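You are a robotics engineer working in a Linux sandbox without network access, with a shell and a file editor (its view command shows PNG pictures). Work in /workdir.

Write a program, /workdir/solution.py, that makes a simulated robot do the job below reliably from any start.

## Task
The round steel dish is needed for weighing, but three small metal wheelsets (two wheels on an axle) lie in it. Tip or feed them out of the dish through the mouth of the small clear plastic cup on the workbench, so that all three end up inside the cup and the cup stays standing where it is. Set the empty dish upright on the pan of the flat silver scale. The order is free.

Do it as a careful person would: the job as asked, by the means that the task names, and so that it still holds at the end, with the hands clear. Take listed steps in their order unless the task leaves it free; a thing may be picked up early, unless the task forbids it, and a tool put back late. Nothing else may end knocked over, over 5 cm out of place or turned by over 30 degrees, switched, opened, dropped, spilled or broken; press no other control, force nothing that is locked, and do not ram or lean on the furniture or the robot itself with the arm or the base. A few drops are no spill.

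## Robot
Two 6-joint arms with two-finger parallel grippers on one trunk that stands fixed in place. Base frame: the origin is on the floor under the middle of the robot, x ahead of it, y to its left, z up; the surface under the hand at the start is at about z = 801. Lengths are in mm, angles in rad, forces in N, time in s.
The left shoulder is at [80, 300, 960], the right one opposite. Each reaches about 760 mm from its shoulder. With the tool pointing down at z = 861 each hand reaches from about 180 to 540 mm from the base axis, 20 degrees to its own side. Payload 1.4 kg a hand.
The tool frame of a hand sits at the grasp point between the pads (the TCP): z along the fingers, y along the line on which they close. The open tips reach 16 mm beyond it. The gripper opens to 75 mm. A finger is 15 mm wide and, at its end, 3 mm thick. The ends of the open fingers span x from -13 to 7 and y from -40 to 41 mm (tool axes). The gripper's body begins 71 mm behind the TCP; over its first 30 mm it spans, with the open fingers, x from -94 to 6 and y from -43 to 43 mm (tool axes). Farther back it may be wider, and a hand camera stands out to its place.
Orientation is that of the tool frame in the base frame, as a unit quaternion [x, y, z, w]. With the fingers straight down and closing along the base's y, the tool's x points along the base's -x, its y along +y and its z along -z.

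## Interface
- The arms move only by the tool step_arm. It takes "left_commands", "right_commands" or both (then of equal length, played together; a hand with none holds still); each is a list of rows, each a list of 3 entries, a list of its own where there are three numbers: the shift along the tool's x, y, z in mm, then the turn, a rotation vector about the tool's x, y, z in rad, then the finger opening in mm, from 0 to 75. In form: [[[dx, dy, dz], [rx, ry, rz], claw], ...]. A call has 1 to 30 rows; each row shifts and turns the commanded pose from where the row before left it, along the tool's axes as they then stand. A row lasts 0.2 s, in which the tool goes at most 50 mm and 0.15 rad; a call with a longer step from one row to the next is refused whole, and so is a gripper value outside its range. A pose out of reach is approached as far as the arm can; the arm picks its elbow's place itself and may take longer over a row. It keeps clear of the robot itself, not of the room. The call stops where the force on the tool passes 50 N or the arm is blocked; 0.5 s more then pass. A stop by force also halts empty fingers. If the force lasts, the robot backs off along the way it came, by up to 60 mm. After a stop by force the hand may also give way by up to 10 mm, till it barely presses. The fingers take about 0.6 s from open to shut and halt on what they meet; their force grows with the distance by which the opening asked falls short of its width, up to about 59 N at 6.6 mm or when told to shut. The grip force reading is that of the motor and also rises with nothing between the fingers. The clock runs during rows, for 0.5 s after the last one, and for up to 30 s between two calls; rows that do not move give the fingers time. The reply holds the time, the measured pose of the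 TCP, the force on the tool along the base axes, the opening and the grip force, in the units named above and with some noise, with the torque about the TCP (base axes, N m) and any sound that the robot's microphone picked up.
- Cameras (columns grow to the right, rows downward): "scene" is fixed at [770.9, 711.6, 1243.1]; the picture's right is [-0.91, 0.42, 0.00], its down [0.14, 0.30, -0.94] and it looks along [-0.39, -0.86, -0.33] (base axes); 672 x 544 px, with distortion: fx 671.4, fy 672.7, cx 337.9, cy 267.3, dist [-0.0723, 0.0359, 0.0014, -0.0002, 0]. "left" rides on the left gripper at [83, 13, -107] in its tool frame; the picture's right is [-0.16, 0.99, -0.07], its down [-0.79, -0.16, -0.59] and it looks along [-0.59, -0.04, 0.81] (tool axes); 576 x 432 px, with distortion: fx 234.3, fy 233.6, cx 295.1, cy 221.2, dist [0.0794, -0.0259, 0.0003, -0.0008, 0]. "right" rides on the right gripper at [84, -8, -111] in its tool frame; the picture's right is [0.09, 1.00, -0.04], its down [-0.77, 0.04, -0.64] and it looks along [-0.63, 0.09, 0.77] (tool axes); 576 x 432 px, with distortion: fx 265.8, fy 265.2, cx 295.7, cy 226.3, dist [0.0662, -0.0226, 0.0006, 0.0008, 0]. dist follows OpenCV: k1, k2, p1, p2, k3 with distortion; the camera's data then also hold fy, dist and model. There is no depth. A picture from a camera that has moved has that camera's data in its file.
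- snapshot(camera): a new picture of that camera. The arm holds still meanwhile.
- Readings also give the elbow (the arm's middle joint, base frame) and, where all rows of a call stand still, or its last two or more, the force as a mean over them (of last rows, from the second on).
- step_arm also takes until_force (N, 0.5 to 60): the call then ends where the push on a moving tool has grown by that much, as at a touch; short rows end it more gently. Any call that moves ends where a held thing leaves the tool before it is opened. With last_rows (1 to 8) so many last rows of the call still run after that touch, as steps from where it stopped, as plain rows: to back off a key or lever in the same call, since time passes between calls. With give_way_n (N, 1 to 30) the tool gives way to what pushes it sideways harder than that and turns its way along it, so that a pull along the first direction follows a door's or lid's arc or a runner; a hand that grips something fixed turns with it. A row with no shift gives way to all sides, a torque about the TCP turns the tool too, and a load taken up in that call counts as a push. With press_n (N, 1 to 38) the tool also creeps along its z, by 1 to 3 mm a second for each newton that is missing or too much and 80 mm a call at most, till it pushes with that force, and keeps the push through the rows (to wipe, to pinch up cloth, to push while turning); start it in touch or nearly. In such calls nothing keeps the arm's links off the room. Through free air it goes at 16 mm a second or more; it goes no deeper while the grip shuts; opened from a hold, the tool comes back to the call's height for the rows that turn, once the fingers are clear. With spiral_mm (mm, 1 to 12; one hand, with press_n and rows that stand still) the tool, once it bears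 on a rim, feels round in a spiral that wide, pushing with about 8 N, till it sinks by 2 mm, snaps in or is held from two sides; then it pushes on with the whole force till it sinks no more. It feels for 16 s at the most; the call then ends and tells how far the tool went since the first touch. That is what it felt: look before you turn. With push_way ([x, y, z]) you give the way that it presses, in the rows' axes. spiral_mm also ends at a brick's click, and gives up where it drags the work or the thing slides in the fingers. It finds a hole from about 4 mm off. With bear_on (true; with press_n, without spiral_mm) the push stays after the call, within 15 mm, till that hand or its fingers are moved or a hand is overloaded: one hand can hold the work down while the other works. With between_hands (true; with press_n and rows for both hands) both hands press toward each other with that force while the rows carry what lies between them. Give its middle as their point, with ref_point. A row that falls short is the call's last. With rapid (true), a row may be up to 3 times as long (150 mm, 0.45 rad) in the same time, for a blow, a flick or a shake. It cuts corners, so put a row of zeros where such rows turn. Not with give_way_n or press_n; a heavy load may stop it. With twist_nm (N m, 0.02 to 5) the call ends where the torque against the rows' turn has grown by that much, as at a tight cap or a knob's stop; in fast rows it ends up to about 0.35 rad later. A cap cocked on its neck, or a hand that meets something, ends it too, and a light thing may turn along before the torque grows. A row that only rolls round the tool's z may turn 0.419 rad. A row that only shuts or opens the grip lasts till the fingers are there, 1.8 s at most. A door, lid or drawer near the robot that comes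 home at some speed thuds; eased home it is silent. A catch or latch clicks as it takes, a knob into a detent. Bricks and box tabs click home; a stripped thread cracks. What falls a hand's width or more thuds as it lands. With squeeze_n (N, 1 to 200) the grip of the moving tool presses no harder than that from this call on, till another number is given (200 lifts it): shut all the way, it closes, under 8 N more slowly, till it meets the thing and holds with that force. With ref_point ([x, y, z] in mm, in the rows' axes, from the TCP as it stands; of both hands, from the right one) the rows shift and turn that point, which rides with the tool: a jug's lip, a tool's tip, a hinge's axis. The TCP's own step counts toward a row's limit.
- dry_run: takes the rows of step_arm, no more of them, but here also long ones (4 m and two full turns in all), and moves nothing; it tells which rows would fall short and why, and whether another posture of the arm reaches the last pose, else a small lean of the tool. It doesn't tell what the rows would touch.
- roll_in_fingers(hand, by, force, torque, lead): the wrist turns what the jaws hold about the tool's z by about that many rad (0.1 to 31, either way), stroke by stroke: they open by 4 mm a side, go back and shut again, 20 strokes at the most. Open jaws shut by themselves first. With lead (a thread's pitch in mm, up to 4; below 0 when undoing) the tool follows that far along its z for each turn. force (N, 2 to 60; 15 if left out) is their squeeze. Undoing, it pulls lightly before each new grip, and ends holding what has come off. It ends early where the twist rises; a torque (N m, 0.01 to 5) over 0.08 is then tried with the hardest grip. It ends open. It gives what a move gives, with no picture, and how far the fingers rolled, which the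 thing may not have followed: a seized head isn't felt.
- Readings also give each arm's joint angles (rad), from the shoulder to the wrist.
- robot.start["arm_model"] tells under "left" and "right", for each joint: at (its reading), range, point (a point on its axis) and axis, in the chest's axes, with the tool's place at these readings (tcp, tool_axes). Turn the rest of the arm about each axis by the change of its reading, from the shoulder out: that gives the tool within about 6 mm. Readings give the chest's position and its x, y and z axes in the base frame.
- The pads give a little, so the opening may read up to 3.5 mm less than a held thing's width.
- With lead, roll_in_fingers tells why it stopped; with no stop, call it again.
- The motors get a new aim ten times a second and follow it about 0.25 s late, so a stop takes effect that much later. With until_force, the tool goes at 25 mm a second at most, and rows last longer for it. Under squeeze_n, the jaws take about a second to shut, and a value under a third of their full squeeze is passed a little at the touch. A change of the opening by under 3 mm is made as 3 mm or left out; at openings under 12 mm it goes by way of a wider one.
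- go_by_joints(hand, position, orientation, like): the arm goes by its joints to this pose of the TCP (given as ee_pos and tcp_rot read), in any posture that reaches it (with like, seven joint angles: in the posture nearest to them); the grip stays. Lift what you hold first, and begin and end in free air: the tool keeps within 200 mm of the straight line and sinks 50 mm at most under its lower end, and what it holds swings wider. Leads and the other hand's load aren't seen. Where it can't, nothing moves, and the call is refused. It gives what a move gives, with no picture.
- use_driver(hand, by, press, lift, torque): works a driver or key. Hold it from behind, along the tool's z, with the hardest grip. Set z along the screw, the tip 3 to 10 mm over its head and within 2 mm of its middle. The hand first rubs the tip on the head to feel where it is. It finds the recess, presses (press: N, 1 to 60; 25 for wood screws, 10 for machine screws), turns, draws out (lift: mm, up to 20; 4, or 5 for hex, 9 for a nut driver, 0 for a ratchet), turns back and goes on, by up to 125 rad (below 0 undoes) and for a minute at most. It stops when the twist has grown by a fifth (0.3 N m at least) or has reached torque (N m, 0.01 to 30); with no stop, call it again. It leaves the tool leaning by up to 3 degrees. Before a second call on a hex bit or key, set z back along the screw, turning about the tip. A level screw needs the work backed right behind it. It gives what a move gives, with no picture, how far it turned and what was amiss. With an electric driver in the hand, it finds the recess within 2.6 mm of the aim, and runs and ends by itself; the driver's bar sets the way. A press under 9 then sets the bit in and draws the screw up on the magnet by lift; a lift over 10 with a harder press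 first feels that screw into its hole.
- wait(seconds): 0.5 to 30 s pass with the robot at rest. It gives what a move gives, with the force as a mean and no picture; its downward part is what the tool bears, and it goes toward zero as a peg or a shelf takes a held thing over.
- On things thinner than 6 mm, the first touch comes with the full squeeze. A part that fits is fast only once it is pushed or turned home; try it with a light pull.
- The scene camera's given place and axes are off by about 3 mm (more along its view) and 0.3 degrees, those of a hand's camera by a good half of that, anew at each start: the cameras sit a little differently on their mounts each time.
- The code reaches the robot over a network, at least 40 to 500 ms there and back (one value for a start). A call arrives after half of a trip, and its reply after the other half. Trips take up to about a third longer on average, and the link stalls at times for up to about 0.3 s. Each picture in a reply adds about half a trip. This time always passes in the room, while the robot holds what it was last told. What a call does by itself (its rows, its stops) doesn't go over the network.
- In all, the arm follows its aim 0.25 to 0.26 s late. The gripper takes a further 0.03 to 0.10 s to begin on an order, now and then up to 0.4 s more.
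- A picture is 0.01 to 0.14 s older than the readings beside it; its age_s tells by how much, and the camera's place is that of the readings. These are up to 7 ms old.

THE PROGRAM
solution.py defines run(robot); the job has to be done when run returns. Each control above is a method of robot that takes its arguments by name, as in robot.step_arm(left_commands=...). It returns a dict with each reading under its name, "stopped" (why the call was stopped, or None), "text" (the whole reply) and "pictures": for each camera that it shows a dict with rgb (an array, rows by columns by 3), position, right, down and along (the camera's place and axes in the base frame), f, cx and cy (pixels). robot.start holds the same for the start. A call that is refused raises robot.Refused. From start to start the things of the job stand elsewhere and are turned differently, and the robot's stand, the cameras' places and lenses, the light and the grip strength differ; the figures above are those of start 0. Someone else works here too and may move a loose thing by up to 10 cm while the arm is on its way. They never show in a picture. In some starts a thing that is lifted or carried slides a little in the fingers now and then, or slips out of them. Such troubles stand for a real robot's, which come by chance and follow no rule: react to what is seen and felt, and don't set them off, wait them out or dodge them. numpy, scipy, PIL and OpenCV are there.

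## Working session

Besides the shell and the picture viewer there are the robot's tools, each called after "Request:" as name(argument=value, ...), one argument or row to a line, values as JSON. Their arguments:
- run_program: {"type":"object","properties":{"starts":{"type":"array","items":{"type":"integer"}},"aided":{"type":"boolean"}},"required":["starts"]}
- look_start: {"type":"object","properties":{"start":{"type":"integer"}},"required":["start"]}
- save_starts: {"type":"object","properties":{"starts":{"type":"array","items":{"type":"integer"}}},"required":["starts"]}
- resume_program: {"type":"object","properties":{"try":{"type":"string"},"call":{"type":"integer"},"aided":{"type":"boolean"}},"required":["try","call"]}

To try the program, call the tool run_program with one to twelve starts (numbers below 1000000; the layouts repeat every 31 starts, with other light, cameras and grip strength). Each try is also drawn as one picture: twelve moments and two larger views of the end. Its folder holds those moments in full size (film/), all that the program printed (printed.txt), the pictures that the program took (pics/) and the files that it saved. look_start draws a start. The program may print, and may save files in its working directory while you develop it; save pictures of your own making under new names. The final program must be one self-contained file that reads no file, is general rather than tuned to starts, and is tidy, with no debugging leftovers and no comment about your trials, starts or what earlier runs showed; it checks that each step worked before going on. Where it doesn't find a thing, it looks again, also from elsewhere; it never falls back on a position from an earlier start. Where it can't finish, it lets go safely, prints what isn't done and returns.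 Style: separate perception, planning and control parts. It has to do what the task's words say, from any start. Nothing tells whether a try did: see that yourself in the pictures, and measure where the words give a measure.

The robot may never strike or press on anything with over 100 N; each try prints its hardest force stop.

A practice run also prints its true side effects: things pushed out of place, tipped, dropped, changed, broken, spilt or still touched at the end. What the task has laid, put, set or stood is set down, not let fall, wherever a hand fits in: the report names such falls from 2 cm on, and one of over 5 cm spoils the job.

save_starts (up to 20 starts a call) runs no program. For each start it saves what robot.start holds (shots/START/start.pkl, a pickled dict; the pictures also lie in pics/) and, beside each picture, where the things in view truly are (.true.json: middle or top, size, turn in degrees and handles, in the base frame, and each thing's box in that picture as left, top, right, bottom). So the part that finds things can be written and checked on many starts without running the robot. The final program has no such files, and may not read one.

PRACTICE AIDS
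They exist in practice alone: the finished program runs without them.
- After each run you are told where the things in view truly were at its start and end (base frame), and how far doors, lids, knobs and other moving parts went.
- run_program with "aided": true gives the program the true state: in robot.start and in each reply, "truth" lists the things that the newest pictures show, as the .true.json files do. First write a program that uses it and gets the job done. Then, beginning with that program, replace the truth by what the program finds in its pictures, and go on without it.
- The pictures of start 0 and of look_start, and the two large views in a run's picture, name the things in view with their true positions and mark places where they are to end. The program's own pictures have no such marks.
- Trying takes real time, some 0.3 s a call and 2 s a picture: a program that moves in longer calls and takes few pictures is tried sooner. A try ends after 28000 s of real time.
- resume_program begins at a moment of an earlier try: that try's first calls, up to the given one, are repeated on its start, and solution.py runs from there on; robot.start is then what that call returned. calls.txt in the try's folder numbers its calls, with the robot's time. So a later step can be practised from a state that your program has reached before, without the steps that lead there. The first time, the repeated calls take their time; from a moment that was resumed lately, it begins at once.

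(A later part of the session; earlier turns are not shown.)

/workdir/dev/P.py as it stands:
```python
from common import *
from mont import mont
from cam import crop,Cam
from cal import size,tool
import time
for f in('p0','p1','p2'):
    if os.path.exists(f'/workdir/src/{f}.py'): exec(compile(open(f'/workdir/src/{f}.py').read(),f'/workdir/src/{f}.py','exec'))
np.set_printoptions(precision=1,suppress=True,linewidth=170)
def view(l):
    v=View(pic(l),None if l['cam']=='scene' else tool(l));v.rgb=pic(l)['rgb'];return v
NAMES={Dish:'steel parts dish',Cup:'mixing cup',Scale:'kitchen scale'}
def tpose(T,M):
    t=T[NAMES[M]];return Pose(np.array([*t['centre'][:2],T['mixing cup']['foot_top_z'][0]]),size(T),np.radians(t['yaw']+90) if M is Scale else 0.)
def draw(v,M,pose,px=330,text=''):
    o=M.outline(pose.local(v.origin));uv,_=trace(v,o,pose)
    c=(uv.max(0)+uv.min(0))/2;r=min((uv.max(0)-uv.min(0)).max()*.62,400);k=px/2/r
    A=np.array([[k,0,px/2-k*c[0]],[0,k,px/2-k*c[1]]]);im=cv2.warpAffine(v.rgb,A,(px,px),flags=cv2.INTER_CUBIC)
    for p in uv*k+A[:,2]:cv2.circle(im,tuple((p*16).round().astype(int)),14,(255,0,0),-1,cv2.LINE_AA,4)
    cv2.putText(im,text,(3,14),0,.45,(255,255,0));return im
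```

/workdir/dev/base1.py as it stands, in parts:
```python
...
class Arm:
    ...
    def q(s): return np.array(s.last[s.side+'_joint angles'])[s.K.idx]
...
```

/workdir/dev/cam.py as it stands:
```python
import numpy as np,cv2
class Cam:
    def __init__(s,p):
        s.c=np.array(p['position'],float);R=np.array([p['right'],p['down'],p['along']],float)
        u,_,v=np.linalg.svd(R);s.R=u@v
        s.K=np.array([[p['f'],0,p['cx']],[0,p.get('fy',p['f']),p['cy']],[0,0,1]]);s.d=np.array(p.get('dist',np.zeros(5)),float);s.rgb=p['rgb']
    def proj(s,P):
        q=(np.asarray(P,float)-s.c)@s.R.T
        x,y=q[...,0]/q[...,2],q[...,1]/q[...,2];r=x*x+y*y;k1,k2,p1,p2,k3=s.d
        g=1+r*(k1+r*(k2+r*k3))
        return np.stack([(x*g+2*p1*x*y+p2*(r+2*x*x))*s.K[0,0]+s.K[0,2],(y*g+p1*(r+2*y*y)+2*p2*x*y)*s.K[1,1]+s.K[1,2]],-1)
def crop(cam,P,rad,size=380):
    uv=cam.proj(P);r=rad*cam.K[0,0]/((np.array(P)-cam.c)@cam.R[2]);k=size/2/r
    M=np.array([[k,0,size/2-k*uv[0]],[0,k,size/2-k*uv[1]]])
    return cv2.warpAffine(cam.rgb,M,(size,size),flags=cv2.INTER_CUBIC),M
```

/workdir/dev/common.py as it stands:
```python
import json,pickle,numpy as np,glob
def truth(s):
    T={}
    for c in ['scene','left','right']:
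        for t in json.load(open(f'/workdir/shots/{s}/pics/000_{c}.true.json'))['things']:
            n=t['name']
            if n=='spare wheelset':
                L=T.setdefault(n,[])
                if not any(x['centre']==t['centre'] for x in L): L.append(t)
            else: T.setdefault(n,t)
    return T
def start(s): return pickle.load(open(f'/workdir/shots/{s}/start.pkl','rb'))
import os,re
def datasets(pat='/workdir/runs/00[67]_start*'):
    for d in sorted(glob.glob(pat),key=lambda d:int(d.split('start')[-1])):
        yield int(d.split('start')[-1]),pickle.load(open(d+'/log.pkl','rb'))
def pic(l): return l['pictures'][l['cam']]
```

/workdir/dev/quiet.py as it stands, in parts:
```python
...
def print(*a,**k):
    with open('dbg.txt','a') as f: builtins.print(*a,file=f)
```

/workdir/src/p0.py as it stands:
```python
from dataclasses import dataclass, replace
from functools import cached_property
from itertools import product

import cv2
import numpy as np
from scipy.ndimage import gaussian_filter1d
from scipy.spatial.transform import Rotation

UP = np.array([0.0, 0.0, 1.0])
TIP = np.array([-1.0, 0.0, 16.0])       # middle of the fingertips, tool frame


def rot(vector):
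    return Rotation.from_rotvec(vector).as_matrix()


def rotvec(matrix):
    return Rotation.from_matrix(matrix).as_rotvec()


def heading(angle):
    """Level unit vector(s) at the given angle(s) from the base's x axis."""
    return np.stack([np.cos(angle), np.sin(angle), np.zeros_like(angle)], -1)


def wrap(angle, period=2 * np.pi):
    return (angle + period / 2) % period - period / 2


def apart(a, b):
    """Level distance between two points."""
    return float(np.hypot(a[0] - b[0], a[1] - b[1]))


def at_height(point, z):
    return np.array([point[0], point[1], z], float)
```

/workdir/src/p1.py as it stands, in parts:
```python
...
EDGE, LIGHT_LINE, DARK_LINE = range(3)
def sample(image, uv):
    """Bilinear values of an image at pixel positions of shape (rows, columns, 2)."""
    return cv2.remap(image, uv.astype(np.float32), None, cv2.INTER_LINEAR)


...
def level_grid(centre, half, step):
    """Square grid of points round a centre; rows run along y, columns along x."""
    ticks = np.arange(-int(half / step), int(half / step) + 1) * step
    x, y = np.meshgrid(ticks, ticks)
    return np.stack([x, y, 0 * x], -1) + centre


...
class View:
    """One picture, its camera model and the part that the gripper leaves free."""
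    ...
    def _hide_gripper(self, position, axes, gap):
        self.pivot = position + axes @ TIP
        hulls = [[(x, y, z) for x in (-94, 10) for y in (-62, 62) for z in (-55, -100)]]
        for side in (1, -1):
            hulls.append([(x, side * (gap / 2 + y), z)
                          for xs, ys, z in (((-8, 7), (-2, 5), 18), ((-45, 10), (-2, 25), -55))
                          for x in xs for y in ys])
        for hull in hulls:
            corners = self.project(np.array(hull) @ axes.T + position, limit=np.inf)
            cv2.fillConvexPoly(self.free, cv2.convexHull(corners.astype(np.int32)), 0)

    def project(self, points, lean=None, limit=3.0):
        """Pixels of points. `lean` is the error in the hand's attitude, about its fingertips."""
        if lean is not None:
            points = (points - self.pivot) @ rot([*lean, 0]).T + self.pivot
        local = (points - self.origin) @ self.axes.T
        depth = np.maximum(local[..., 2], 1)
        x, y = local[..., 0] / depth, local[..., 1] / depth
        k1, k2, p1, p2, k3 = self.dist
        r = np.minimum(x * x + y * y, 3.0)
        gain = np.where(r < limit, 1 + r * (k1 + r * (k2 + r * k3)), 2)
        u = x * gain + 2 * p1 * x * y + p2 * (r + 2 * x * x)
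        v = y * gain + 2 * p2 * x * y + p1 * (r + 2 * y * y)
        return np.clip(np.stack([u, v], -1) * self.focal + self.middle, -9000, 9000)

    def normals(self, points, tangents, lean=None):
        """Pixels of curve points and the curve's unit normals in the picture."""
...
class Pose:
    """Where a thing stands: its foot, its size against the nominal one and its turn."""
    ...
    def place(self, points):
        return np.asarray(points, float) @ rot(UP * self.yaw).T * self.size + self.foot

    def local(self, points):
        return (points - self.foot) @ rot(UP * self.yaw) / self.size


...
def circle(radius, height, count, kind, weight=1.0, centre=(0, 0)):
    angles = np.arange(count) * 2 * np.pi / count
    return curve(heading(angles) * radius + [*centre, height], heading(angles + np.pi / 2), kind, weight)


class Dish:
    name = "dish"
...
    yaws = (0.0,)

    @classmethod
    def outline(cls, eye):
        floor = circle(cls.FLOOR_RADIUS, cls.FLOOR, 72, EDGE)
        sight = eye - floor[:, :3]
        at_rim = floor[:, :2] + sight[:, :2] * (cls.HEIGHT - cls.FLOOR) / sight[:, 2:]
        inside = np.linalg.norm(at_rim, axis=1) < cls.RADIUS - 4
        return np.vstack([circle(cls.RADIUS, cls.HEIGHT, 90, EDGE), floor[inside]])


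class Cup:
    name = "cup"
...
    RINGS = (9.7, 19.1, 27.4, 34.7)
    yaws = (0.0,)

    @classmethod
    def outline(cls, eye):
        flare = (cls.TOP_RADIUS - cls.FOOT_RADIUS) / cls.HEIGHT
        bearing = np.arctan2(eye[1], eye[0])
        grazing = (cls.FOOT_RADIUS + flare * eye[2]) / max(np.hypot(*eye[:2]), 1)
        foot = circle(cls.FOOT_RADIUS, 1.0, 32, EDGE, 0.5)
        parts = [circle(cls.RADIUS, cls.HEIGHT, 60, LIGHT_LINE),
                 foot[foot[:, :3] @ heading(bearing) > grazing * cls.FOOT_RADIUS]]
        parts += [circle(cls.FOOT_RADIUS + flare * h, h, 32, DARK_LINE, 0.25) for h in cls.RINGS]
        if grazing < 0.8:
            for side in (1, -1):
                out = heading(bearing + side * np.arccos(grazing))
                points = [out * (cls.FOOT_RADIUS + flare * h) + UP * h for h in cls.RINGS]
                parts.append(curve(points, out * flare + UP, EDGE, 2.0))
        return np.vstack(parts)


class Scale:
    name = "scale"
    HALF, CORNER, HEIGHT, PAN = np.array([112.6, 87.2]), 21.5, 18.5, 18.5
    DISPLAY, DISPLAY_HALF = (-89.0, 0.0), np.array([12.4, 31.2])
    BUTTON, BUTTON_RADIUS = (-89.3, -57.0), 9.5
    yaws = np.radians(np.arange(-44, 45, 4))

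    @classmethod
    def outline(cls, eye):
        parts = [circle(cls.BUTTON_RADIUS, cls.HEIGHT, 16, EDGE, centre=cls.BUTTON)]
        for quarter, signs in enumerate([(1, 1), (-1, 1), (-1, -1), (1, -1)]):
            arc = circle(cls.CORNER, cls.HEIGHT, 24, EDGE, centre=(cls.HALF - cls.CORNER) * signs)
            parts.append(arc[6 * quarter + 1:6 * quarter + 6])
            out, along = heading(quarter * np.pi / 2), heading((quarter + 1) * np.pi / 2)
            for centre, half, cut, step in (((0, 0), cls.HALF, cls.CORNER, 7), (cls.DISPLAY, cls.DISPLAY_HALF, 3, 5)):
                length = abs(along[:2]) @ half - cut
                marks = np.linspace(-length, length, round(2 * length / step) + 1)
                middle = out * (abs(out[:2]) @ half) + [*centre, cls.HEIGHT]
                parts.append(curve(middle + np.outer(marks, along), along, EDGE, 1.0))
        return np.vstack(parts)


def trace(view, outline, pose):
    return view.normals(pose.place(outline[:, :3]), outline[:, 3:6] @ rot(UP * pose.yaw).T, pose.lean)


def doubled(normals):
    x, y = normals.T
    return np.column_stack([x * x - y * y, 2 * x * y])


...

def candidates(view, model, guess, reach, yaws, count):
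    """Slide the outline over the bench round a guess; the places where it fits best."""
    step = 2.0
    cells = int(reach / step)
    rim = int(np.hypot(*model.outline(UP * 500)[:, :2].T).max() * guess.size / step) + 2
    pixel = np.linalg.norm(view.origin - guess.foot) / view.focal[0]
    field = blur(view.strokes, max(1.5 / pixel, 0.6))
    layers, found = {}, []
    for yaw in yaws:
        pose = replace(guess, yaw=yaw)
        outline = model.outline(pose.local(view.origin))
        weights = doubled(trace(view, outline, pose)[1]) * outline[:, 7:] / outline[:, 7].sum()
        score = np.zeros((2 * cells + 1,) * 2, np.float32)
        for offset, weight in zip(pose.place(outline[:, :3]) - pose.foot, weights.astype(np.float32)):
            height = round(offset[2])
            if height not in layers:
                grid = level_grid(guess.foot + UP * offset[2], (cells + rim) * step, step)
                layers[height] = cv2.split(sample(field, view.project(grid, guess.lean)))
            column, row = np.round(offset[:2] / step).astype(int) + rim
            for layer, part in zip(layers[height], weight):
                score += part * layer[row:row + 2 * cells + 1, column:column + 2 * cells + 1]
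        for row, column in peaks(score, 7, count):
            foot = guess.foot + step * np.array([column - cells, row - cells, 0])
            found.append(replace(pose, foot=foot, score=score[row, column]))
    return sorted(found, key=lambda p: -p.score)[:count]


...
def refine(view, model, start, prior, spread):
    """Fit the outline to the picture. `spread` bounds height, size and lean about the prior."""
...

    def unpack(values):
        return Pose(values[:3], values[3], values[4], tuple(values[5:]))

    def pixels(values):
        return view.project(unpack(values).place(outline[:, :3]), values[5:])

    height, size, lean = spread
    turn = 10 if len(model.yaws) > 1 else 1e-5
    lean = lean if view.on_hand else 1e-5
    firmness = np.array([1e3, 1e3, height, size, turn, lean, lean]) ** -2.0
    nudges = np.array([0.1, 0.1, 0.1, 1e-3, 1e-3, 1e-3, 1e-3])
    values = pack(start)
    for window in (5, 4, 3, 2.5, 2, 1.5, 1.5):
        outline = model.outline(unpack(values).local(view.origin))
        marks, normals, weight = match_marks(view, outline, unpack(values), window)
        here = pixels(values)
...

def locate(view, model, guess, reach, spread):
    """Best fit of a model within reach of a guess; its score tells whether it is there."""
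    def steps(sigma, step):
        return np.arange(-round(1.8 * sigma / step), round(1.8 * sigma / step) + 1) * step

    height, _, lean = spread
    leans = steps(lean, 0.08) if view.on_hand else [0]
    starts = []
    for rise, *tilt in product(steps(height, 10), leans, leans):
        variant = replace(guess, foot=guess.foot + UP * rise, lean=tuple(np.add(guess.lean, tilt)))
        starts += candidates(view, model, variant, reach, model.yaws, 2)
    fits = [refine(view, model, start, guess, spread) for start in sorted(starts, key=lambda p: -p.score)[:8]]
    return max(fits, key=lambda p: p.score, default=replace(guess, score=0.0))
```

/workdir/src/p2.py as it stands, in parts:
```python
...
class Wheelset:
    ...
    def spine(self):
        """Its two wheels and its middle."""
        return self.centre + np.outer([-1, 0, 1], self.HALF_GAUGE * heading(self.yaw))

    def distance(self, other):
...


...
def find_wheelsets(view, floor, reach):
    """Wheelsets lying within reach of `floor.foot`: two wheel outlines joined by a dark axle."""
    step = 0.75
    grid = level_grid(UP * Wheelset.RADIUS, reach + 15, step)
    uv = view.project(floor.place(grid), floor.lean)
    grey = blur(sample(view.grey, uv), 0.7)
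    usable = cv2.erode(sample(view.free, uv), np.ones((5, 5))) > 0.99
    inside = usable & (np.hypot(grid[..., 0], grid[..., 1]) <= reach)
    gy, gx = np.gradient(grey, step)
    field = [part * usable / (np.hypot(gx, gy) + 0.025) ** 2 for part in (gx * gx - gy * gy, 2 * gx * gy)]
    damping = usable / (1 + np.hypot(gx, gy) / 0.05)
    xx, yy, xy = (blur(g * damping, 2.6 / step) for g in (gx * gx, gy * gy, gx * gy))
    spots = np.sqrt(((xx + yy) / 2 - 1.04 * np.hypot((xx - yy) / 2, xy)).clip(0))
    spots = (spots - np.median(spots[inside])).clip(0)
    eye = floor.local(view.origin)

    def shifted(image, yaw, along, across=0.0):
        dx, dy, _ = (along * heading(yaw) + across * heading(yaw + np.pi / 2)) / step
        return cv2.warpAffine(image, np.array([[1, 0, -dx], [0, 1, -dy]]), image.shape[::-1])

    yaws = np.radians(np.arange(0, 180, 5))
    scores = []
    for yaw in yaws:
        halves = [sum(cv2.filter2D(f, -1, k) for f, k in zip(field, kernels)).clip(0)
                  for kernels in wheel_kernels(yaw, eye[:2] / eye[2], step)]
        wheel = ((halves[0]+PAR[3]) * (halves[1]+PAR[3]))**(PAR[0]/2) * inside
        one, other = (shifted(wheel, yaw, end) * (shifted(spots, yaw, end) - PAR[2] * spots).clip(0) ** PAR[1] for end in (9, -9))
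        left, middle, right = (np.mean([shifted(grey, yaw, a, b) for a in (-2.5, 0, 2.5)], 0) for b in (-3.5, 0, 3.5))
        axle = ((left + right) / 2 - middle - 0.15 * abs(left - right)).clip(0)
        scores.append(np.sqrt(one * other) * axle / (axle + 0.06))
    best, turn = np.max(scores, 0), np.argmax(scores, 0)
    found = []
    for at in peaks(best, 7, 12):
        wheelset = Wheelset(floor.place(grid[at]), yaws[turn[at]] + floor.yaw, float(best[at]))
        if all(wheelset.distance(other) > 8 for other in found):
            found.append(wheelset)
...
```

View /tmp/a.png

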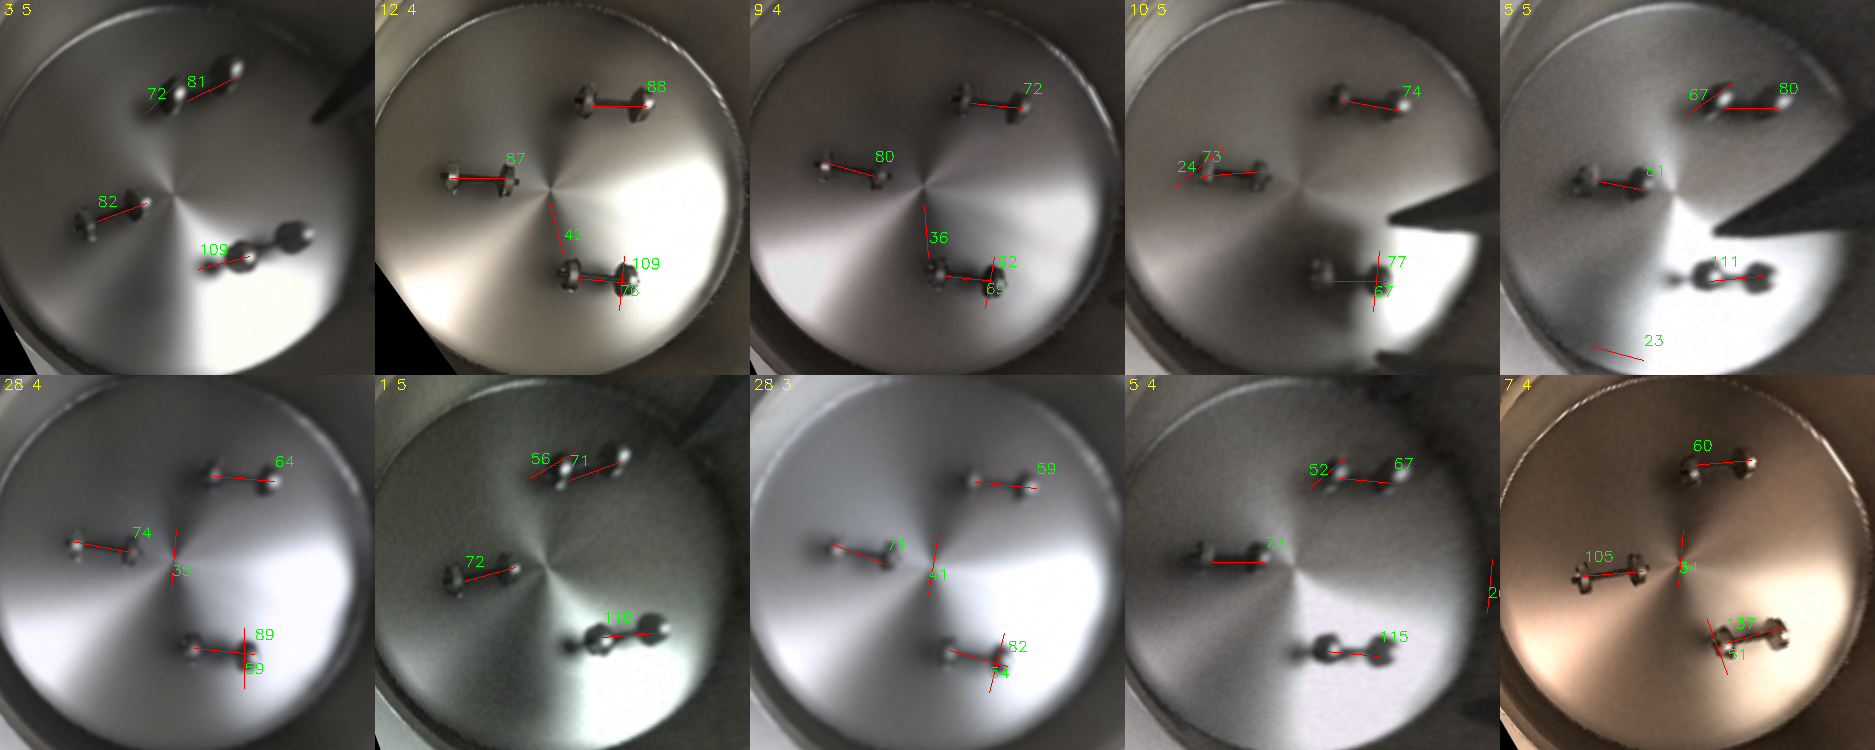

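```bash
cd /workdir/src; python - <<'E'
p='/workdir/src/p2.py';s=open(p).read()
s=s.replace("""        wheel = ((halves[0]+PAR[3]) * (halves[1]+PAR[3]))**(PAR[0]/2) * inside
        one, other = (shifted(wheel, yaw, end) * (shifted(spots, yaw, end) - PAR[2] * spots).clip(0) ** PAR[1] for end in (9, -9))
""","""        wheel = np.sqrt(spots) * np.cbrt((halves[0] + 0.05) * (halves[1] + 0.05)) * inside
        one, other = (shifted(wheel, yaw, end * Wheelset.HALF_GAUGE) for end in (1, -1))
""").replace("    gy, gx = np.gradient(grey, step)\n","    if not inside.any():\n        return []\n    gy, gx = np.gradient(grey, step)\n")
open(p,'w').write(s)
p='/workdir/src/p1.py';s=open(p).read()
i=s.index('def locate(')
s=s[:i]+'''def best_fit(view, model, starts, guess, spread):
    """Refine the most promising starts and keep the best, allowing for how plausible it is."""
    def merit(pose):
        strain = ((pose.foot[2] - guess.foot[2]) / spread[0]) ** 2
        strain += np.sum(np.subtract(pose.lean, guess.lean) ** 2) / spread[2] ** 2
        return pose.score - 0.01 * strain

    fits = [refine(view, model, start, guess, spread) for start in sorted(starts, key=lambda p: -p.score)[:8]]
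    return max(fits, key=merit, default=replace(guess, score=0.0))


def locate(view, model, guess, reach, height=9.0, lean=0.05):
    """Best fit within reach of a guess whose height and lean are that uncertain."""
    def steps(sigma, step):
        return np.arange(-round(1.8 * sigma / step), round(1.8 * sigma / step) + 1) * step

    leans = steps(lean, 0.08) if view.on_hand else [0]
    yaws = guess.yaw + steps(min(reach / 400, 0.3) * model.turns, 0.08)
    starts = [replace(guess, score=1.0)]
    for rise, *tilt in product(steps(height, 9), leans, leans):
        variant = replace(guess, foot=guess.foot + UP * rise, lean=tuple(np.add(guess.lean, tilt)))
        starts += candidates(view, model, variant, reach, yaws, 2)
    return best_fit(view, model, starts, guess, (height, 1e-4, lean))


def scan(view, model, bench):
    """Best fit anywhere in front of the robot, on a bench of known height and size."""
    yaws = np.arange(-0.8, 0.81, 0.08) if model.turns else [0.0]
    starts = []
    for x, y, rise in product((340, 480, 620), np.arange(-420, 421, 140), (-8, 0, 8)):
        tile = Pose(np.array([x, y, bench.foot[2] + rise]), bench.size)
        if view.shows(level_grid(tile.foot, 70, 70)).any():
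            starts += candidates(view, model, tile, 74, yaws, 2)
    return best_fit(view, model, starts, Pose(bench.foot, bench.size), (9, 1e-4, 0.05))


def scan_all_sizes(view, model):
    """First sighting. The workplace scales as a whole, which ties a thing's size to its distance."""
    fits = [scan(view, model, Pose(np.array([480, 0, NOMINAL_BENCH * size]), size))
            for size in np.arange(0.88, 1.13, 0.03)]
    pose = max(fits, key=lambda p: p.score)
    ratio = view.origin[2] / (NOMINAL_BENCH * pose.size + view.origin[2] - pose.foot[2])
    return replace(pose, foot=view.origin + ratio * (pose.foot - view.origin), size=ratio * pose.size)
'''
s=s.replace("    yaws = (0.0,)\n","    turns = False\n").replace("    yaws = np.radians(np.arange(-44, 45, 4))\n","    turns = True\n").replace("turn = 10 if len(model.yaws) > 1 else 1e-5","turn = 1 if model.turns else 1e-5")
s=s.replace('''        for hull in hulls:
            corners = self.project(np.array(hull) @ axes.T + position, limit=np.inf)
            cv2.fillConvexPoly(self.free, cv2.convexHull(corners.astype(np.int32)), 0)
''','''        for hull in hulls:
            self._hide(np.array(hull) @ axes.T + position)

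    def _hide(self, points, lean=None):
        corners = self.project(points, lean, limit=np.inf)
        cv2.fillConvexPoly(self.free, cv2.convexHull(corners.astype(np.int32)), 0)

    def without(self, model, pose):
        """This view with a round thing blanked out."""
        other = copy(self)
        other.free = self.free.copy()
        rings = [circle(model.RADIUS + 4, model.HEIGHT, 24, EDGE), circle(model.FOOT_RADIUS + 3, model.FOOT, 24, EDGE)]
        other._hide(pose.place(np.vstack(rings)[:, :3]), pose.lean)
        other.strokes = self.strokes * other.free[..., None]
        return other

    def shows(self, points):
        return sample(self.free, self.project(points)) > 0.5
''')
s=s.replace("RADIUS, HEIGHT, FLOOR_RADIUS, FLOOR = 76.0, 44.0, 64.6, 14.5","RADIUS, HEIGHT, FLOOR_RADIUS, FLOOR = 76.0, 44.0, 64.6, 14.5\n    FOOT_RADIUS, FOOT = 65.0, 11.0")
s=s.replace("RADIUS, HEIGHT, FOOT_RADIUS, TOP_RADIUS = 26.1, 51.3, 19.2, 26.6","RADIUS, HEIGHT, FOOT_RADIUS, FOOT, TOP_RADIUS = 26.1, 51.3, 19.2, 1.0, 26.6")
open(p,'w').write(s)
p='/workdir/src/p0.py';s=open(p).read().replace("from dataclasses","from copy import copy\nfrom dataclasses").replace("UP = np","NOMINAL_BENCH = 801.0\nUP = np");open(p,'w').write(s)
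E
cd ../dev; cat > t10.py <<'E'
from P import *
from multiprocessing import Pool
cv2.setNumThreads(1)
def f(a):
    s,p,T=a;v=View(p);t=time.time();d=scan_all_sizes(v,Dish);t1=time.time();c=scan(v.without(Dish,d),Cup,d);c2=scan(v,Cup,d);t2=time.time();k=scan(v,Scale,d)
    return '%s s%+.1f%% '%(s,100*(d.size/size(T)-1))+' | '.join('%.2f %3.0f %3.0f %3.0f'%(q.score,*(q.foot-tpose(T,M).foot)) for q,M in((d,Dish),(c,Cup),(c2,Cup),(k,Scale)))+(' %.1f %.1f %.1f'%(t1-t,t2-t1,time.time()-t2) if s==0 else '')
J=[(s,start(s)['pictures']['scene'],truth(s)) for s in range(31)]+[('p%d'%s,pic(D['log'][0]),D['truth']) for s,D in datasets() if s in(19,28,4)]
for r in Pool(2).map(f,J):print(r)
E
time python t10.py
```

```text
0 s+0.1% 0.76   4   5   5 | 0.72  -1  -5  -0 | 0.72  -0  -3   1 | 0.81  12  28  11 3.6 1.2 3.3
1 s+0.3% 0.89  -6  -3  -3 | 0.68 -10   1  -5 | 0.68 -10   1  -5 | 0.79  -6  -4  -3
2 s+1.0% 0.69  -3  -5  -1 | 0.67  -5 -27  -7 | 0.54  -5 -26  -6 | 0.57  -2  20   5
3 s+0.4% 0.82  -3   6  -6 | 0.70 -12  14 -11 | 0.70 -12  14 -11 | 0.85  -5   5  -5
4 s-0.4% 0.81   9 -14   1 | 0.70   1  -1  -6 | 0.73   1  -1  -6 | 0.68   7  -7  -2
5 s+0.1% 0.81   3  -2   4 | 0.68  -5  -7  -1 | 0.67  -7  -8  -2 | 0.67  21  21  13
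6 s+0.3% 0.75  -4  -1  -2 | 0.67 -12   6  -5 | 0.67 -11   6  -5 | 0.84  -7   0  -3
7 s-0.5% 0.86   2   2 -11 | 0.74   4  -3  -6 | 0.74   4  -3  -6 | 0.88   2   1 -10
8 s-0.4% 0.78   1   9   1 | 0.70  -2  -6  -5 | 0.67  -2  -3  -4 | 0.77   3  13  -0
9 s+0.7% 0.83  -2   1   4 | 0.76  -5  -4   1 | 0.76  -5  -4   1 | 0.75   3   5   8
10 s-0.4% 0.81   5  -0   2 | 0.62  -0  -5  -2 | 0.59  -1  -5  -3 | 0.76  18  20  11
11 s+0.4% 0.87  -3  -6   1 | 0.73 -11   1  -4 | 0.73  -9  -1  -3 | 0.86  -1  -7   3
12 s+0.1% 0.77   2   1   2 | 0.55  -9 -11  -3 | 0.55  -9 -11  -3 | 0.65  20  35  10
13 s+1.0% 0.81  -2   2  -1 | 0.70   6  13  -8 | 0.70   6  13  -8 | 0.95   8  13 -10
14 s+0.8% 0.84  -2   2  -0 | 0.74  -8  10  -7 | 0.74  -8  10  -7 | 0.50   4  -6  -2
15 s+0.8% 0.82  -8   6  -4 | 0.62 -10   7  -3 | 0.62 -10   7  -3 | 0.85  -6   1  -1
16 s+0.4% 0.82   8   0   1 | 0.73   2   5  -2 | 0.73   2   5  -2 | 0.58   5   3  -5
17 s+0.6% 0.78  -1  -5  -2 | 0.68  -8 -15  -7 | 0.68  -8 -15  -7 | 0.58 231 -11 -12
18 s+0.5% 0.81   2  -2  -3 | 0.71  -9 -16  -9 | 0.63 -10 -16  -9 | 0.67  23  30   6
19 s+6.0% 0.65 334 161  53 | 0.35 -146 152  58 | 0.35 -146 152  58 | 0.61 -76  63  30
20 s+0.5% 0.81  -1  -4  -6 | 0.76  -2  -7  -8 | 0.76  -2  -7  -8 | 0.67  11  10   1
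21 s+0.9% 0.78   2   4   1 | 0.71   4  15  -5 | 0.71   4  15  -5 | 0.92   6  17 -10
22 s+0.3% 0.83   6   2   3 | 0.66  -7  -8  -2 | 0.66  -7  -8  -2 | 0.66  29  39  20
23 s+0.7% 0.80   2  -1   3 | 0.72  -1  -8   1 | 0.72  -1  -8   1 | 0.66   7  13   8
24 s+0.0% 0.87  -2   1   0 | 0.73  -6  -2  -4 | 0.73  -6  -2  -4 | 0.77   2   0  -2
25 s-0.3% 0.79  -4   3   5 | 0.68  -3  -3   2 | 0.68  -3  -3   2 | 0.65  -5   7   2
26 s+0.3% 0.84   6  -7   3 | 0.69  -3 -15  -3 | 0.69  -3 -15  -3 | 0.75  20  13  13
27 s+0.8% 0.80  -3   1   1 | 0.76  -7  -5  -2 | 0.76  -7  -5  -2 | 0.79  -9  -8  -2
28 s+0.0% 0.73  -3   9   8 | 0.55  -1   9   9 | 0.55  -2  11  10 | 0.62  -2  14   9
29 s-0.4% 0.76  -1  -6   5 | 0.75  -3  -2   4 | 0.75  -3  -2   4 | 0.79  -2  -3   3
30 s-0.7% 0.79   8  11   4 | 0.75   1   6  -0 | 0.57  -1   4  -1 | 0.79  18  34  11
p4 s-0.4% 0.84   9 -15   1 | 0.69   1  -2  -6 | 0.73   1  -1  -6 | 0.91   2  -5  -4
p19 s+6.0% 0.75 326 186  53 | 0.41  -7  -2  57 | 0.41  -7  -2  57 | 0.61 -75  62  29
p28 s-0.0% 0.76  -2   9   8 | 0.68  -0   6   7 | 0.68  -0   6   7 | 0.81   4  -3   1
real	2m40.055s
user	4m45.101s
sys	0m0.312s
```

```bash
cd /workdir/src; python - <<'E'
p='/workdir/src/p1.py';s=open(p).read()
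i=s.index('def doubled(');j=s.index('def candidates(')
s=s[:i]+'''def pattern(normals, weight):
    """Expected strokes, weighted so that a perfect match sums to 1 and plain stripes to 0."""
    x, y = normals.T
    strokes = np.column_stack([x * x - y * y, 2 * x * y])
    strokes -= weight @ strokes / (weight.sum() + 1e-9)
    return strokes * weight[:, None] / (weight @ (strokes ** 2).sum(1) + 1e-9)


def agreement(view, model, pose):
    """How well the picture's contrast follows the model's outline, from 0 to 1."""
    outline = model.outline(pose.local(view.origin))
    uv, normals = trace(view, outline, pose)
    shown = sample(view.free, uv[None])[0] * outline[:, 7]
    match = np.sum(sample(view.strokes, uv[None])[0] * pattern(normals, shown))
    return float(match * min(shown.sum() / (0.75 * outline[:, 7].sum()), 1))


'''+s[j:]
s=s.replace("weights = doubled(trace(view, outline, pose)[1]) * outline[:, 7:] / outline[:, 7].sum()","weights = pattern(trace(view, outline, pose)[1], outline[:, 7])")
s=s.replace("def scan(view, model, bench):","def scan(view, model, bench, height=9.0):").replace("(-8, 0, 8)):","(-8, 0, 8) if height > 4 else (0,)):").replace("(9, 1e-4, 0.05))","(height, 1e-4, 0.05))")
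open(p,'w').write(s)
E
cd ../dev; sed -i 's/Cup,d)/Cup,d,2)/g; s/Scale,d)/Scale,d,2)/; s/for s in range(31)\]/for s in (0,2,10,12,14,16,17,19,22,28,30)]/' t10.py; time python t10.py
cd ../src; cat > p3.py <<'E'


# ======================================================================
# Planning
# ======================================================================

FINGERS_DOWN = np.diag([-1.0, 1.0, -1.0])
WALL_SLOPE = 0.36       # the dish's wall against the upright
WHEEL_OPENING, RELEASE_OPENING, RIM_OPENING = 25.0, 16.0, 24.0


class Kinematics:
    """The six working joints of one arm; poses are those of the fingertips."""

    def __init__(self, start, side):
        model = start["arm_model"][side]
        chest, turn = np.array(start["chest position"]), np.array(start["chest axes"])
        self.used = [i for i, axis in enumerate(model["axis"]) if np.linalg.norm(axis) > 0.5]
        self.rest, self.limits, points, axes = (np.array(model[k])[self.used] for k in ("at", "range", "point", "axis"))
        self.points = points @ turn + chest
        self.axes = axes @ turn / np.linalg.norm(axes, axis=1)[:, None]
        self.tool = Rotation.from_matrix((np.array(model["tool_axes"]) @ turn).T).as_matrix()
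        self.tip = np.array(model["tcp"]) @ turn + chest + self.tool @ TIP

    def bearing(self, point):
        """Direction from the shoulder to a point."""
        return np.arctan2(point[1] - self.points[0, 1], point[0] - self.points[0, 0])

    def forward(self, joints):
        """Fingertip position, tool axes and Jacobian."""
        turn, shift, points, axes = np.eye(3), np.zeros(3), [], []
        for point, axis, step in zip(self.points, self.axes, rot(self.axes * (joints - self.rest)[:, None])):
            points.append(turn @ point + shift)
            axes.append(turn @ axis)
            turn, shift = turn @ step, shift + turn @ (point - step @ point)
        tip = turn @ self.tip + shift
        return tip, turn @ self.tool, np.hstack([np.cross(axes, tip - np.array(points)), axes]).T

    def inverse(self, tip, axes, seed=None):
        """Joint angles for a pose and how far they miss it."""
        joints = np.array([self.bearing(tip) * self.axes[0, 2], *self.rest[1:]]) if seed is None else seed
        scale = np.array([1, 1, 1, 200, 200, 200])
        for _ in range(30):
            here, turn, jacobian = self.forward(joints)
            miss = np.concatenate([tip - here, rotvec(axes @ turn.T)]) * scale
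            if np.linalg.norm(miss) < 0.02:
                break
            jacobian = jacobian * scale[:, None]
            step = np.linalg.solve(jacobian.T @ jacobian + 25 * np.eye(6), jacobian.T @ miss)
            joints = np.clip(joints + step * min(1, 0.4 / abs(step).max()), *self.limits.T)
        return joints, np.linalg.norm(miss)

    def reaches(self, tip, axes):
        joints, miss = self.inverse(tip, axes)
        margin = np.minimum(joints - self.limits[:, 0], self.limits[:, 1] - joints)
        return miss < 0.1 and bool((margin > [0.05, 0.05, 0.3, 0.05, 0.05, 0.05]).all())


def attitude(yaw, tilt, roll=0.0):
    """Tool axes with the fingers pointing down, tilted by `tilt` towards the heading `yaw`."""
    return rot(UP * yaw) @ rot([0, -tilt, 0]) @ rot(UP * roll) @ FINGERS_DOWN


def as_read(axes, pose):
    """The tool axes to ask for so that they truly stand like this towards a thing."""
    return rot([*pose.lean, 0]) @ axes


def steepest(kin, tips, least=0.0, roll=0.0):
    """The least tilted attitude with which all these fingertip positions are in reach."""
    for tilt in np.arange(least, 0.9, 0.04):
        axes = attitude(kin.bearing(tips[0]), tilt, roll)
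        if all(kin.reaches(tip, axes) for tip in tips):
            return axes
    return None


def viewpoint(kin, tip, least=0.0, roll=0.0):
    """A pose with the fingertips here, or as near to here as the arm gets."""
    for back in range(0, 600, 25):
        nearer = tip - back * heading(kin.bearing(tip))
        axes = steepest(kin, [nearer], least, roll)
        if axes is not None:
            return nearer, axes
    raise Stuck("no place to look from is in reach")


def finger_points(tip, axes, opening):
    """Points on the outside of the two wedge-shaped fingers."""
    points = [(x, side * (opening / 2 + 3 + 0.29 * back), -back)
              for back in range(0, 70, 6) for side in (1, -1)
              for x in np.linspace(-6 - 0.8 * back, 6 + 0.09 * back, 4)]
    return np.array(points) @ axes.T + tip


def room_in_dish(points, dish):
    """Least distance of points from the inside of the dish's wall; below 0 when beyond it."""
    x, y, z = dish.local(points).T
    wall = Dish.FLOOR_RADIUS - 1 + (z - Dish.FLOOR) * np.tan(WALL_SLOPE)
    return np.maximum(wall - np.hypot(x, y), z - Dish.HEIGHT).min() * dish.size


def room_beside(points, model, pose):
    """Least distance of points from the outside of a round thing."""
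    x, y, z = pose.local(points).T
    radius = np.interp(z, [model.FOOT, model.HEIGHT], [model.FOOT_RADIUS, model.RADIUS]) + 1
    return np.maximum(np.hypot(x, y) - radius, z - model.HEIGHT).min() * pose.size


def plan_pinch(kin, wheelset, floor, others, dish, cup):
    """Fingertip pose for taking a wheelset by one wheel, with the jaws across its axle."""
    in_dish = floor.foot[2] > dish.foot[2] + Dish.FLOOR / 2 and apart(wheelset.centre, dish.foot) < Dish.RADIUS
    options = []
    for end, flip, skew, tilt, bank in product((1, -1), (0, np.pi), (0, 0.25, -0.25, 0.5, -0.5),
                                               np.arange(-0.1, 0.75, 0.1), (0, 0.15, -0.15, 0.3, -0.3)):
        along = heading(wheelset.yaw + flip)
        yaw = wheelset.yaw + flip + skew
        twist = abs(wrap(yaw - kin.bearing(wheelset.centre)))
        if twist > 2.0:
            continue
        axes = rot(heading(yaw) * bank) @ attitude(yaw, tilt)
        tip = at_height(wheelset.centre + along * (end * 8 * floor.size + 6 * (tilt - 0.3)), floor.foot[2])
        tip += UP * (6 * abs(axes[2, 0]) + (WHEEL_OPENING / 2 + 3) * abs(axes[2, 1]))
        points = finger_points(tip, axes, WHEEL_OPENING)
        room = [room_in_dish(points, dish) if in_dish else room_beside(points, Dish, dish),
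                room_beside(points, Cup, cup) - 3]
        room += [np.linalg.norm(points - part, axis=1).min() - 6 for other in others for part in other.spine()]
        cost = abs(tilt - 0.2) + 2.5 * abs(bank) + 2 * abs(skew) + 0.3 * twist + 0.4 * (end < 0)
        options.append((cost + 0.25 * max(2 - min(room), 0), tip, as_read(axes, floor)))
    for cost, tip, axes in sorted(options, key=lambda option: option[0])[:300]:
        if kin.reaches(tip + 45 * UP, axes):
            return tip, axes
    return None


def plan_release(kin, cup):
    """Fingertip pose just inside the cup's mouth, with room for the wheelset on the camera's side."""
    tip = cup.place(UP * (Cup.HEIGHT - 8)) + 3 * heading(kin.bearing(cup.foot))
    for tilt in np.arange(0.3, 0.8, 0.04):
        axes = as_read(attitude(kin.bearing(tip), tilt), cup)
        if kin.reaches(tip + 35 * UP, axes):
            return tip, axes
    return None


def rim_pinch(foot, size, side, flip, tilt):
    """Fingertip pose astride the dish's wall, at the heading `side` from its middle."""
    down = -(heading(side) * np.sin(WALL_SLOPE) + UP * np.cos(WALL_SLOPE))
    across = flip * (heading(side) * np.cos(WALL_SLOPE) - UP * np.sin(WALL_SLOPE))
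    rim = foot + size * (heading(side) * (Dish.RADIUS - 1) + UP * Dish.HEIGHT)
    return rim + 20 * size * down, np.column_stack([np.cross(across, down), across, down]) @ rot([0, -tilt, 0])


def route_round(start, goal, cup):
    """Places of the dish on the shorter way from start to goal that keeps clear of the cup."""
    keep = (Dish.RADIUS + Cup.RADIUS) * cup.size + 22
    first, last = (np.arctan2(*(end - cup.foot)[1::-1]) for end in (start, goal))
    leave, enter = (np.arccos(min(keep / apart(end, cup.foot), 1)) for end in (start, goal))
    routes = []
    for sense in (1, -1):
        sweep = sense * (last - first) % (2 * np.pi)
        arc = np.linspace(leave, sweep - enter, 8) if leave < sweep - enter else []
        corners = np.array([start, *(cup.foot + keep * heading(first + sense * a) for a in arc), goal])
        run = np.concatenate([[0], np.cumsum(np.linalg.norm(np.diff(corners[:, :2], axis=0), axis=1))])
        marks = np.linspace(0, run[-1], int(run[-1] / 12) + 2)
        route = np.column_stack([np.interp(marks, run, corners[:, 0]), np.interp(marks, run, corners[:, 1]),
                                 np.linspace(start[2], goal[2], len(marks))])
        towards_robot = min(start[0], goal[0]) - route[:, 0].min()
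        routes.append((run[-1] + 3 * max(towards_robot - 80, 0), route))
    return min(routes, key=lambda option: option[0])[1]


@dataclass
class RimGrip:
    """A way to hold the dish: where on the rim as seen from the shoulder, and how."""
    offset: float
    flip: int
    tilt: float

    def pose(self, kin, foot, dish):
        tip, axes = rim_pinch(foot, dish.size, kin.bearing(foot) + np.pi + self.offset, self.flip, self.tilt)
        return tip, as_read(axes, dish)


def plan_carry(kin, dish, cup, route):
    """A rim grip clear of the cup with which the arm can follow the whole route."""
    options = product((0, 0.3, -0.3, 0.6, -0.6, 0.9, -0.9), (1, -1), (0.15, 0, 0.3, -0.15, 0.45))
    farthest = max(route, key=lambda foot: apart(foot, kin.points[0]))
    for option in sorted(options, key=lambda o: abs(o[0]) + 2 * abs(o[2] - 0.15)):
        grip = RimGrip(*option)
        if room_beside(finger_points(*grip.pose(kin, dish.foot, dish), RIM_OPENING), Cup, cup) < 12:
            continue
        if all(kin.reaches(*grip.pose(kin, foot + 50 * UP, dish)) for foot in (farthest, route[0], route[-1])):
            return grip
    return None
E
cat >> p0.py <<'E'

class Stuck(Exception):
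    """The job cannot be taken further."""

E
cat > p4.py <<'E'


# ======================================================================
# Control
# ======================================================================

SAFE_HEIGHT = 960.0     # fingertips here clear the job's things on any bench


class Arm:
    """Moves one hand by its fingertips and keeps its commanded pose and latest readings."""

    def __init__(self, robot, side):
        self.robot, self.side, self.reply = robot, side, robot.start
        self.kin = Kinematics(robot.start, side)
        self.outward = 1 if side == "left" else -1
        self.aim, self.aim_axes, self.opening = self.tip, self.axes, 75.0
        self.parked = False

    @property
    def axes(self):
        return Rotation.from_quat(self.reply[f"{self.side}_tcp_rot"]).as_matrix()

    @property
    def tip(self):
        return self.reply[f"{self.side}_ee_pos"] + self.axes @ TIP

    @property
    def gap(self):
        return self.reply[f"{self.side}_finger_gap"]

    def view(self):
        picture = self.robot.snapshot(camera=self.side)["pictures"][self.side]
        return View(picture, (self.tip - self.axes @ TIP, self.axes, self.gap))

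    def play(self, poses, opening=None, rest=0, **limits):
        """Pass through poses, one a row. False if the arm was stopped or fell short."""
        self.opening = self.opening if opening is None else opening
        rows = []
        for tip, axes in poses:
            shift = (tip - axes @ TIP - self.aim + self.aim_axes @ TIP) @ self.aim_axes
            rows.append([shift.tolist(), rotvec(self.aim_axes.T @ axes).tolist(), self.opening])
            self.aim, self.aim_axes, self.parked = tip, axes, False
        rows += [[[0, 0, 0], [0, 0, 0], self.opening]] * rest
        for first in range(0, len(rows), 30):
            self.reply = self.robot.step_arm(**{f"{self.side}_commands": rows[first:first + 30]}, **limits)
            if self.reply["stopped"] or any("out of reach" in key for key in self.reply):
                self.aim, self.aim_axes = self.tip, self.axes
                return False
        return True

    def line(self, tip, axes=None, step=15.0, **options):
        turn = np.zeros(3) if axes is None else rotvec(self.aim_axes.T @ axes)
        rows = int(max(np.linalg.norm(tip - self.aim) / step, np.linalg.norm(turn) / 0.1)) + 1
        shares = np.arange(1, rows + 1) / rows
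        return self.play([(self.aim + t * (tip - self.aim), self.aim_axes @ rot(t * turn)) for t in shares], **options)

    def travel(self, tip, axes, step=30.0, **options):
        """Go to a pose in free air with all joints turning evenly."""
        joints = np.array(self.reply[f"{self.side}_joint angles"])[self.kin.used]
        first, last = self.kin.inverse(self.aim, self.aim_axes, joints)[0], self.kin.inverse(tip, axes)[0]
        path = [self.kin.forward(q)[:2] for q in np.linspace(first, last, 200)]
        poses = [(self.aim, self.aim_axes)]
        for here, turn in path[:-1]:
            if np.linalg.norm(here - poses[-1][0]) > step or np.linalg.norm(rotvec(poses[-1][1].T @ turn)) > 0.1:
                poses.append((here, turn))
        return self.play(poses[1:] + path[-1:], **options)

    def settle(self, tip, axes=None, level=1.2, height=2.5, **options):
        """Close in on a position until the readings are there, in spite of sag and friction."""
        for attempt in range(6):
            miss = tip - self.tip
            if attempt and np.hypot(*miss[:2]) < level and abs(miss[2]) < height:
                break
            if not self.line(self.aim + miss * [1, 1, abs(miss[2]) > height / 2], axes, **options):
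                break
            if np.linalg.norm(self.aim - self.tip) > 28:
                break
        return apart(tip, self.tip) < level + 3 and abs(tip[2] - self.tip[2]) < height + 3

    def touch_down(self, lowest):
        """Sink in small steps until the hand no longer follows. False if nothing was met."""
        moves = []
        while self.tip[2] > lowest and len(moves) < 30:
            before = self.tip[2]
            if not self.line(self.aim - 2.5 * UP):
                return True
            moves.append(before - self.tip[2])
            if len(moves) > 1 and sum(moves[-2:]) < 1.6:
                return True
        return False

    def rise(self, height):
        """Bring the fingertips up to a height, drawing them in where the reach calls for it."""
        if self.tip[2] < height - 3:
            tip = at_height(self.aim, height + 7)
            if self.kin.reaches(tip, self.aim_axes):
                self.line(tip, step=20)
            else:
                bearing = self.kin.bearing(tip)
                roll = wrap(np.arctan2(-self.aim_axes[0, 1], self.aim_axes[1, 1]) - bearing)
                self.travel(*viewpoint(self.kin, tip, roll=np.clip(roll, -1.8, 1.8)), step=20)

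    def place_around_shoulder(self, radius, angle, height):
        return at_height(self.kin.points[0] + radius * heading(self.outward * angle), height)

    def park(self):
        if not self.parked:
            self.rise(min(self.tip[2] + 80, SAFE_HEIGHT))
            self.travel(*viewpoint(self.kin, self.place_around_shoulder(230, 0.5, 980)))
            self.parked = True
E
```

```text
0 s+0.1% 0.77   4   5   5 | 0.72   3   3   4 | 0.73   3   4   4 | 0.82  10  23   9 3.8 0.6 1.2
2 s+1.2% 0.76  -3  -3   1 | 0.66  -3  -9  -0 | 0.51  -3  -9  -0 | 0.54  -3  10   2
10 s-0.4% 0.82   5  -0   2 | 0.63   5  -1   1 | 0.60   5  -1   1 | 0.76  13  13   7
12 s-0.0% 0.78   0  -1   1 | 0.56  -1  -3   0 | 0.56  -1  -3   0 | 0.59  12  22   5
14 s+0.8% 0.85  -2   2  -0 | 0.75  -3   3  -1 | 0.75  -3   3  -1 | 0.48   5  -8  -1
16 s+0.4% 0.85   8   0   1 | 0.74   6   2   1 | 0.74   6   2   1 | 0.59   9   2  -0
17 s+0.6% 0.76  -1  -5  -2 | 0.68  -3  -9  -3 | 0.68  -3  -9  -3 | 0.51   3   1  -1
19 s-3.0% 0.56 300 -391 -20 | 0.44  48 -31 -19 | 0.44  48 -31 -19 | 0.60  38 -34 -18
22 s+0.3% 0.86   6   2   3 | 0.67   1  -1   2 | 0.67   1  -1   2 | 0.55   9  10   4
28 s+0.0% 0.74  -3   9   8 | 0.55  -1   7   8 | 0.55  -1   8   8 | 0.61  -2  13   8
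30 s-0.7% 0.80   8  11   4 | 0.73   6  11   4 | 0.53   6  11   3 | 0.83  13  27   7
p4 s-0.4% 0.88   9 -15   1 | 0.68   6  -9   0 | 0.74   6  -9   0 | 0.90   8  -9   1
p19 s+10.9% 0.57 203 -72  92 | 0.38 -95  51  92 | 0.38 -95  51  92 | 0.49  93 652  91
p28 s-0.0% 0.78  -2   9   8 | 0.70  -1   8   7 | 0.69  -1   8   7 | 0.81  -1  10   7
real	0m46.167s
user	1m20.637s
sys	0m0.181s
```

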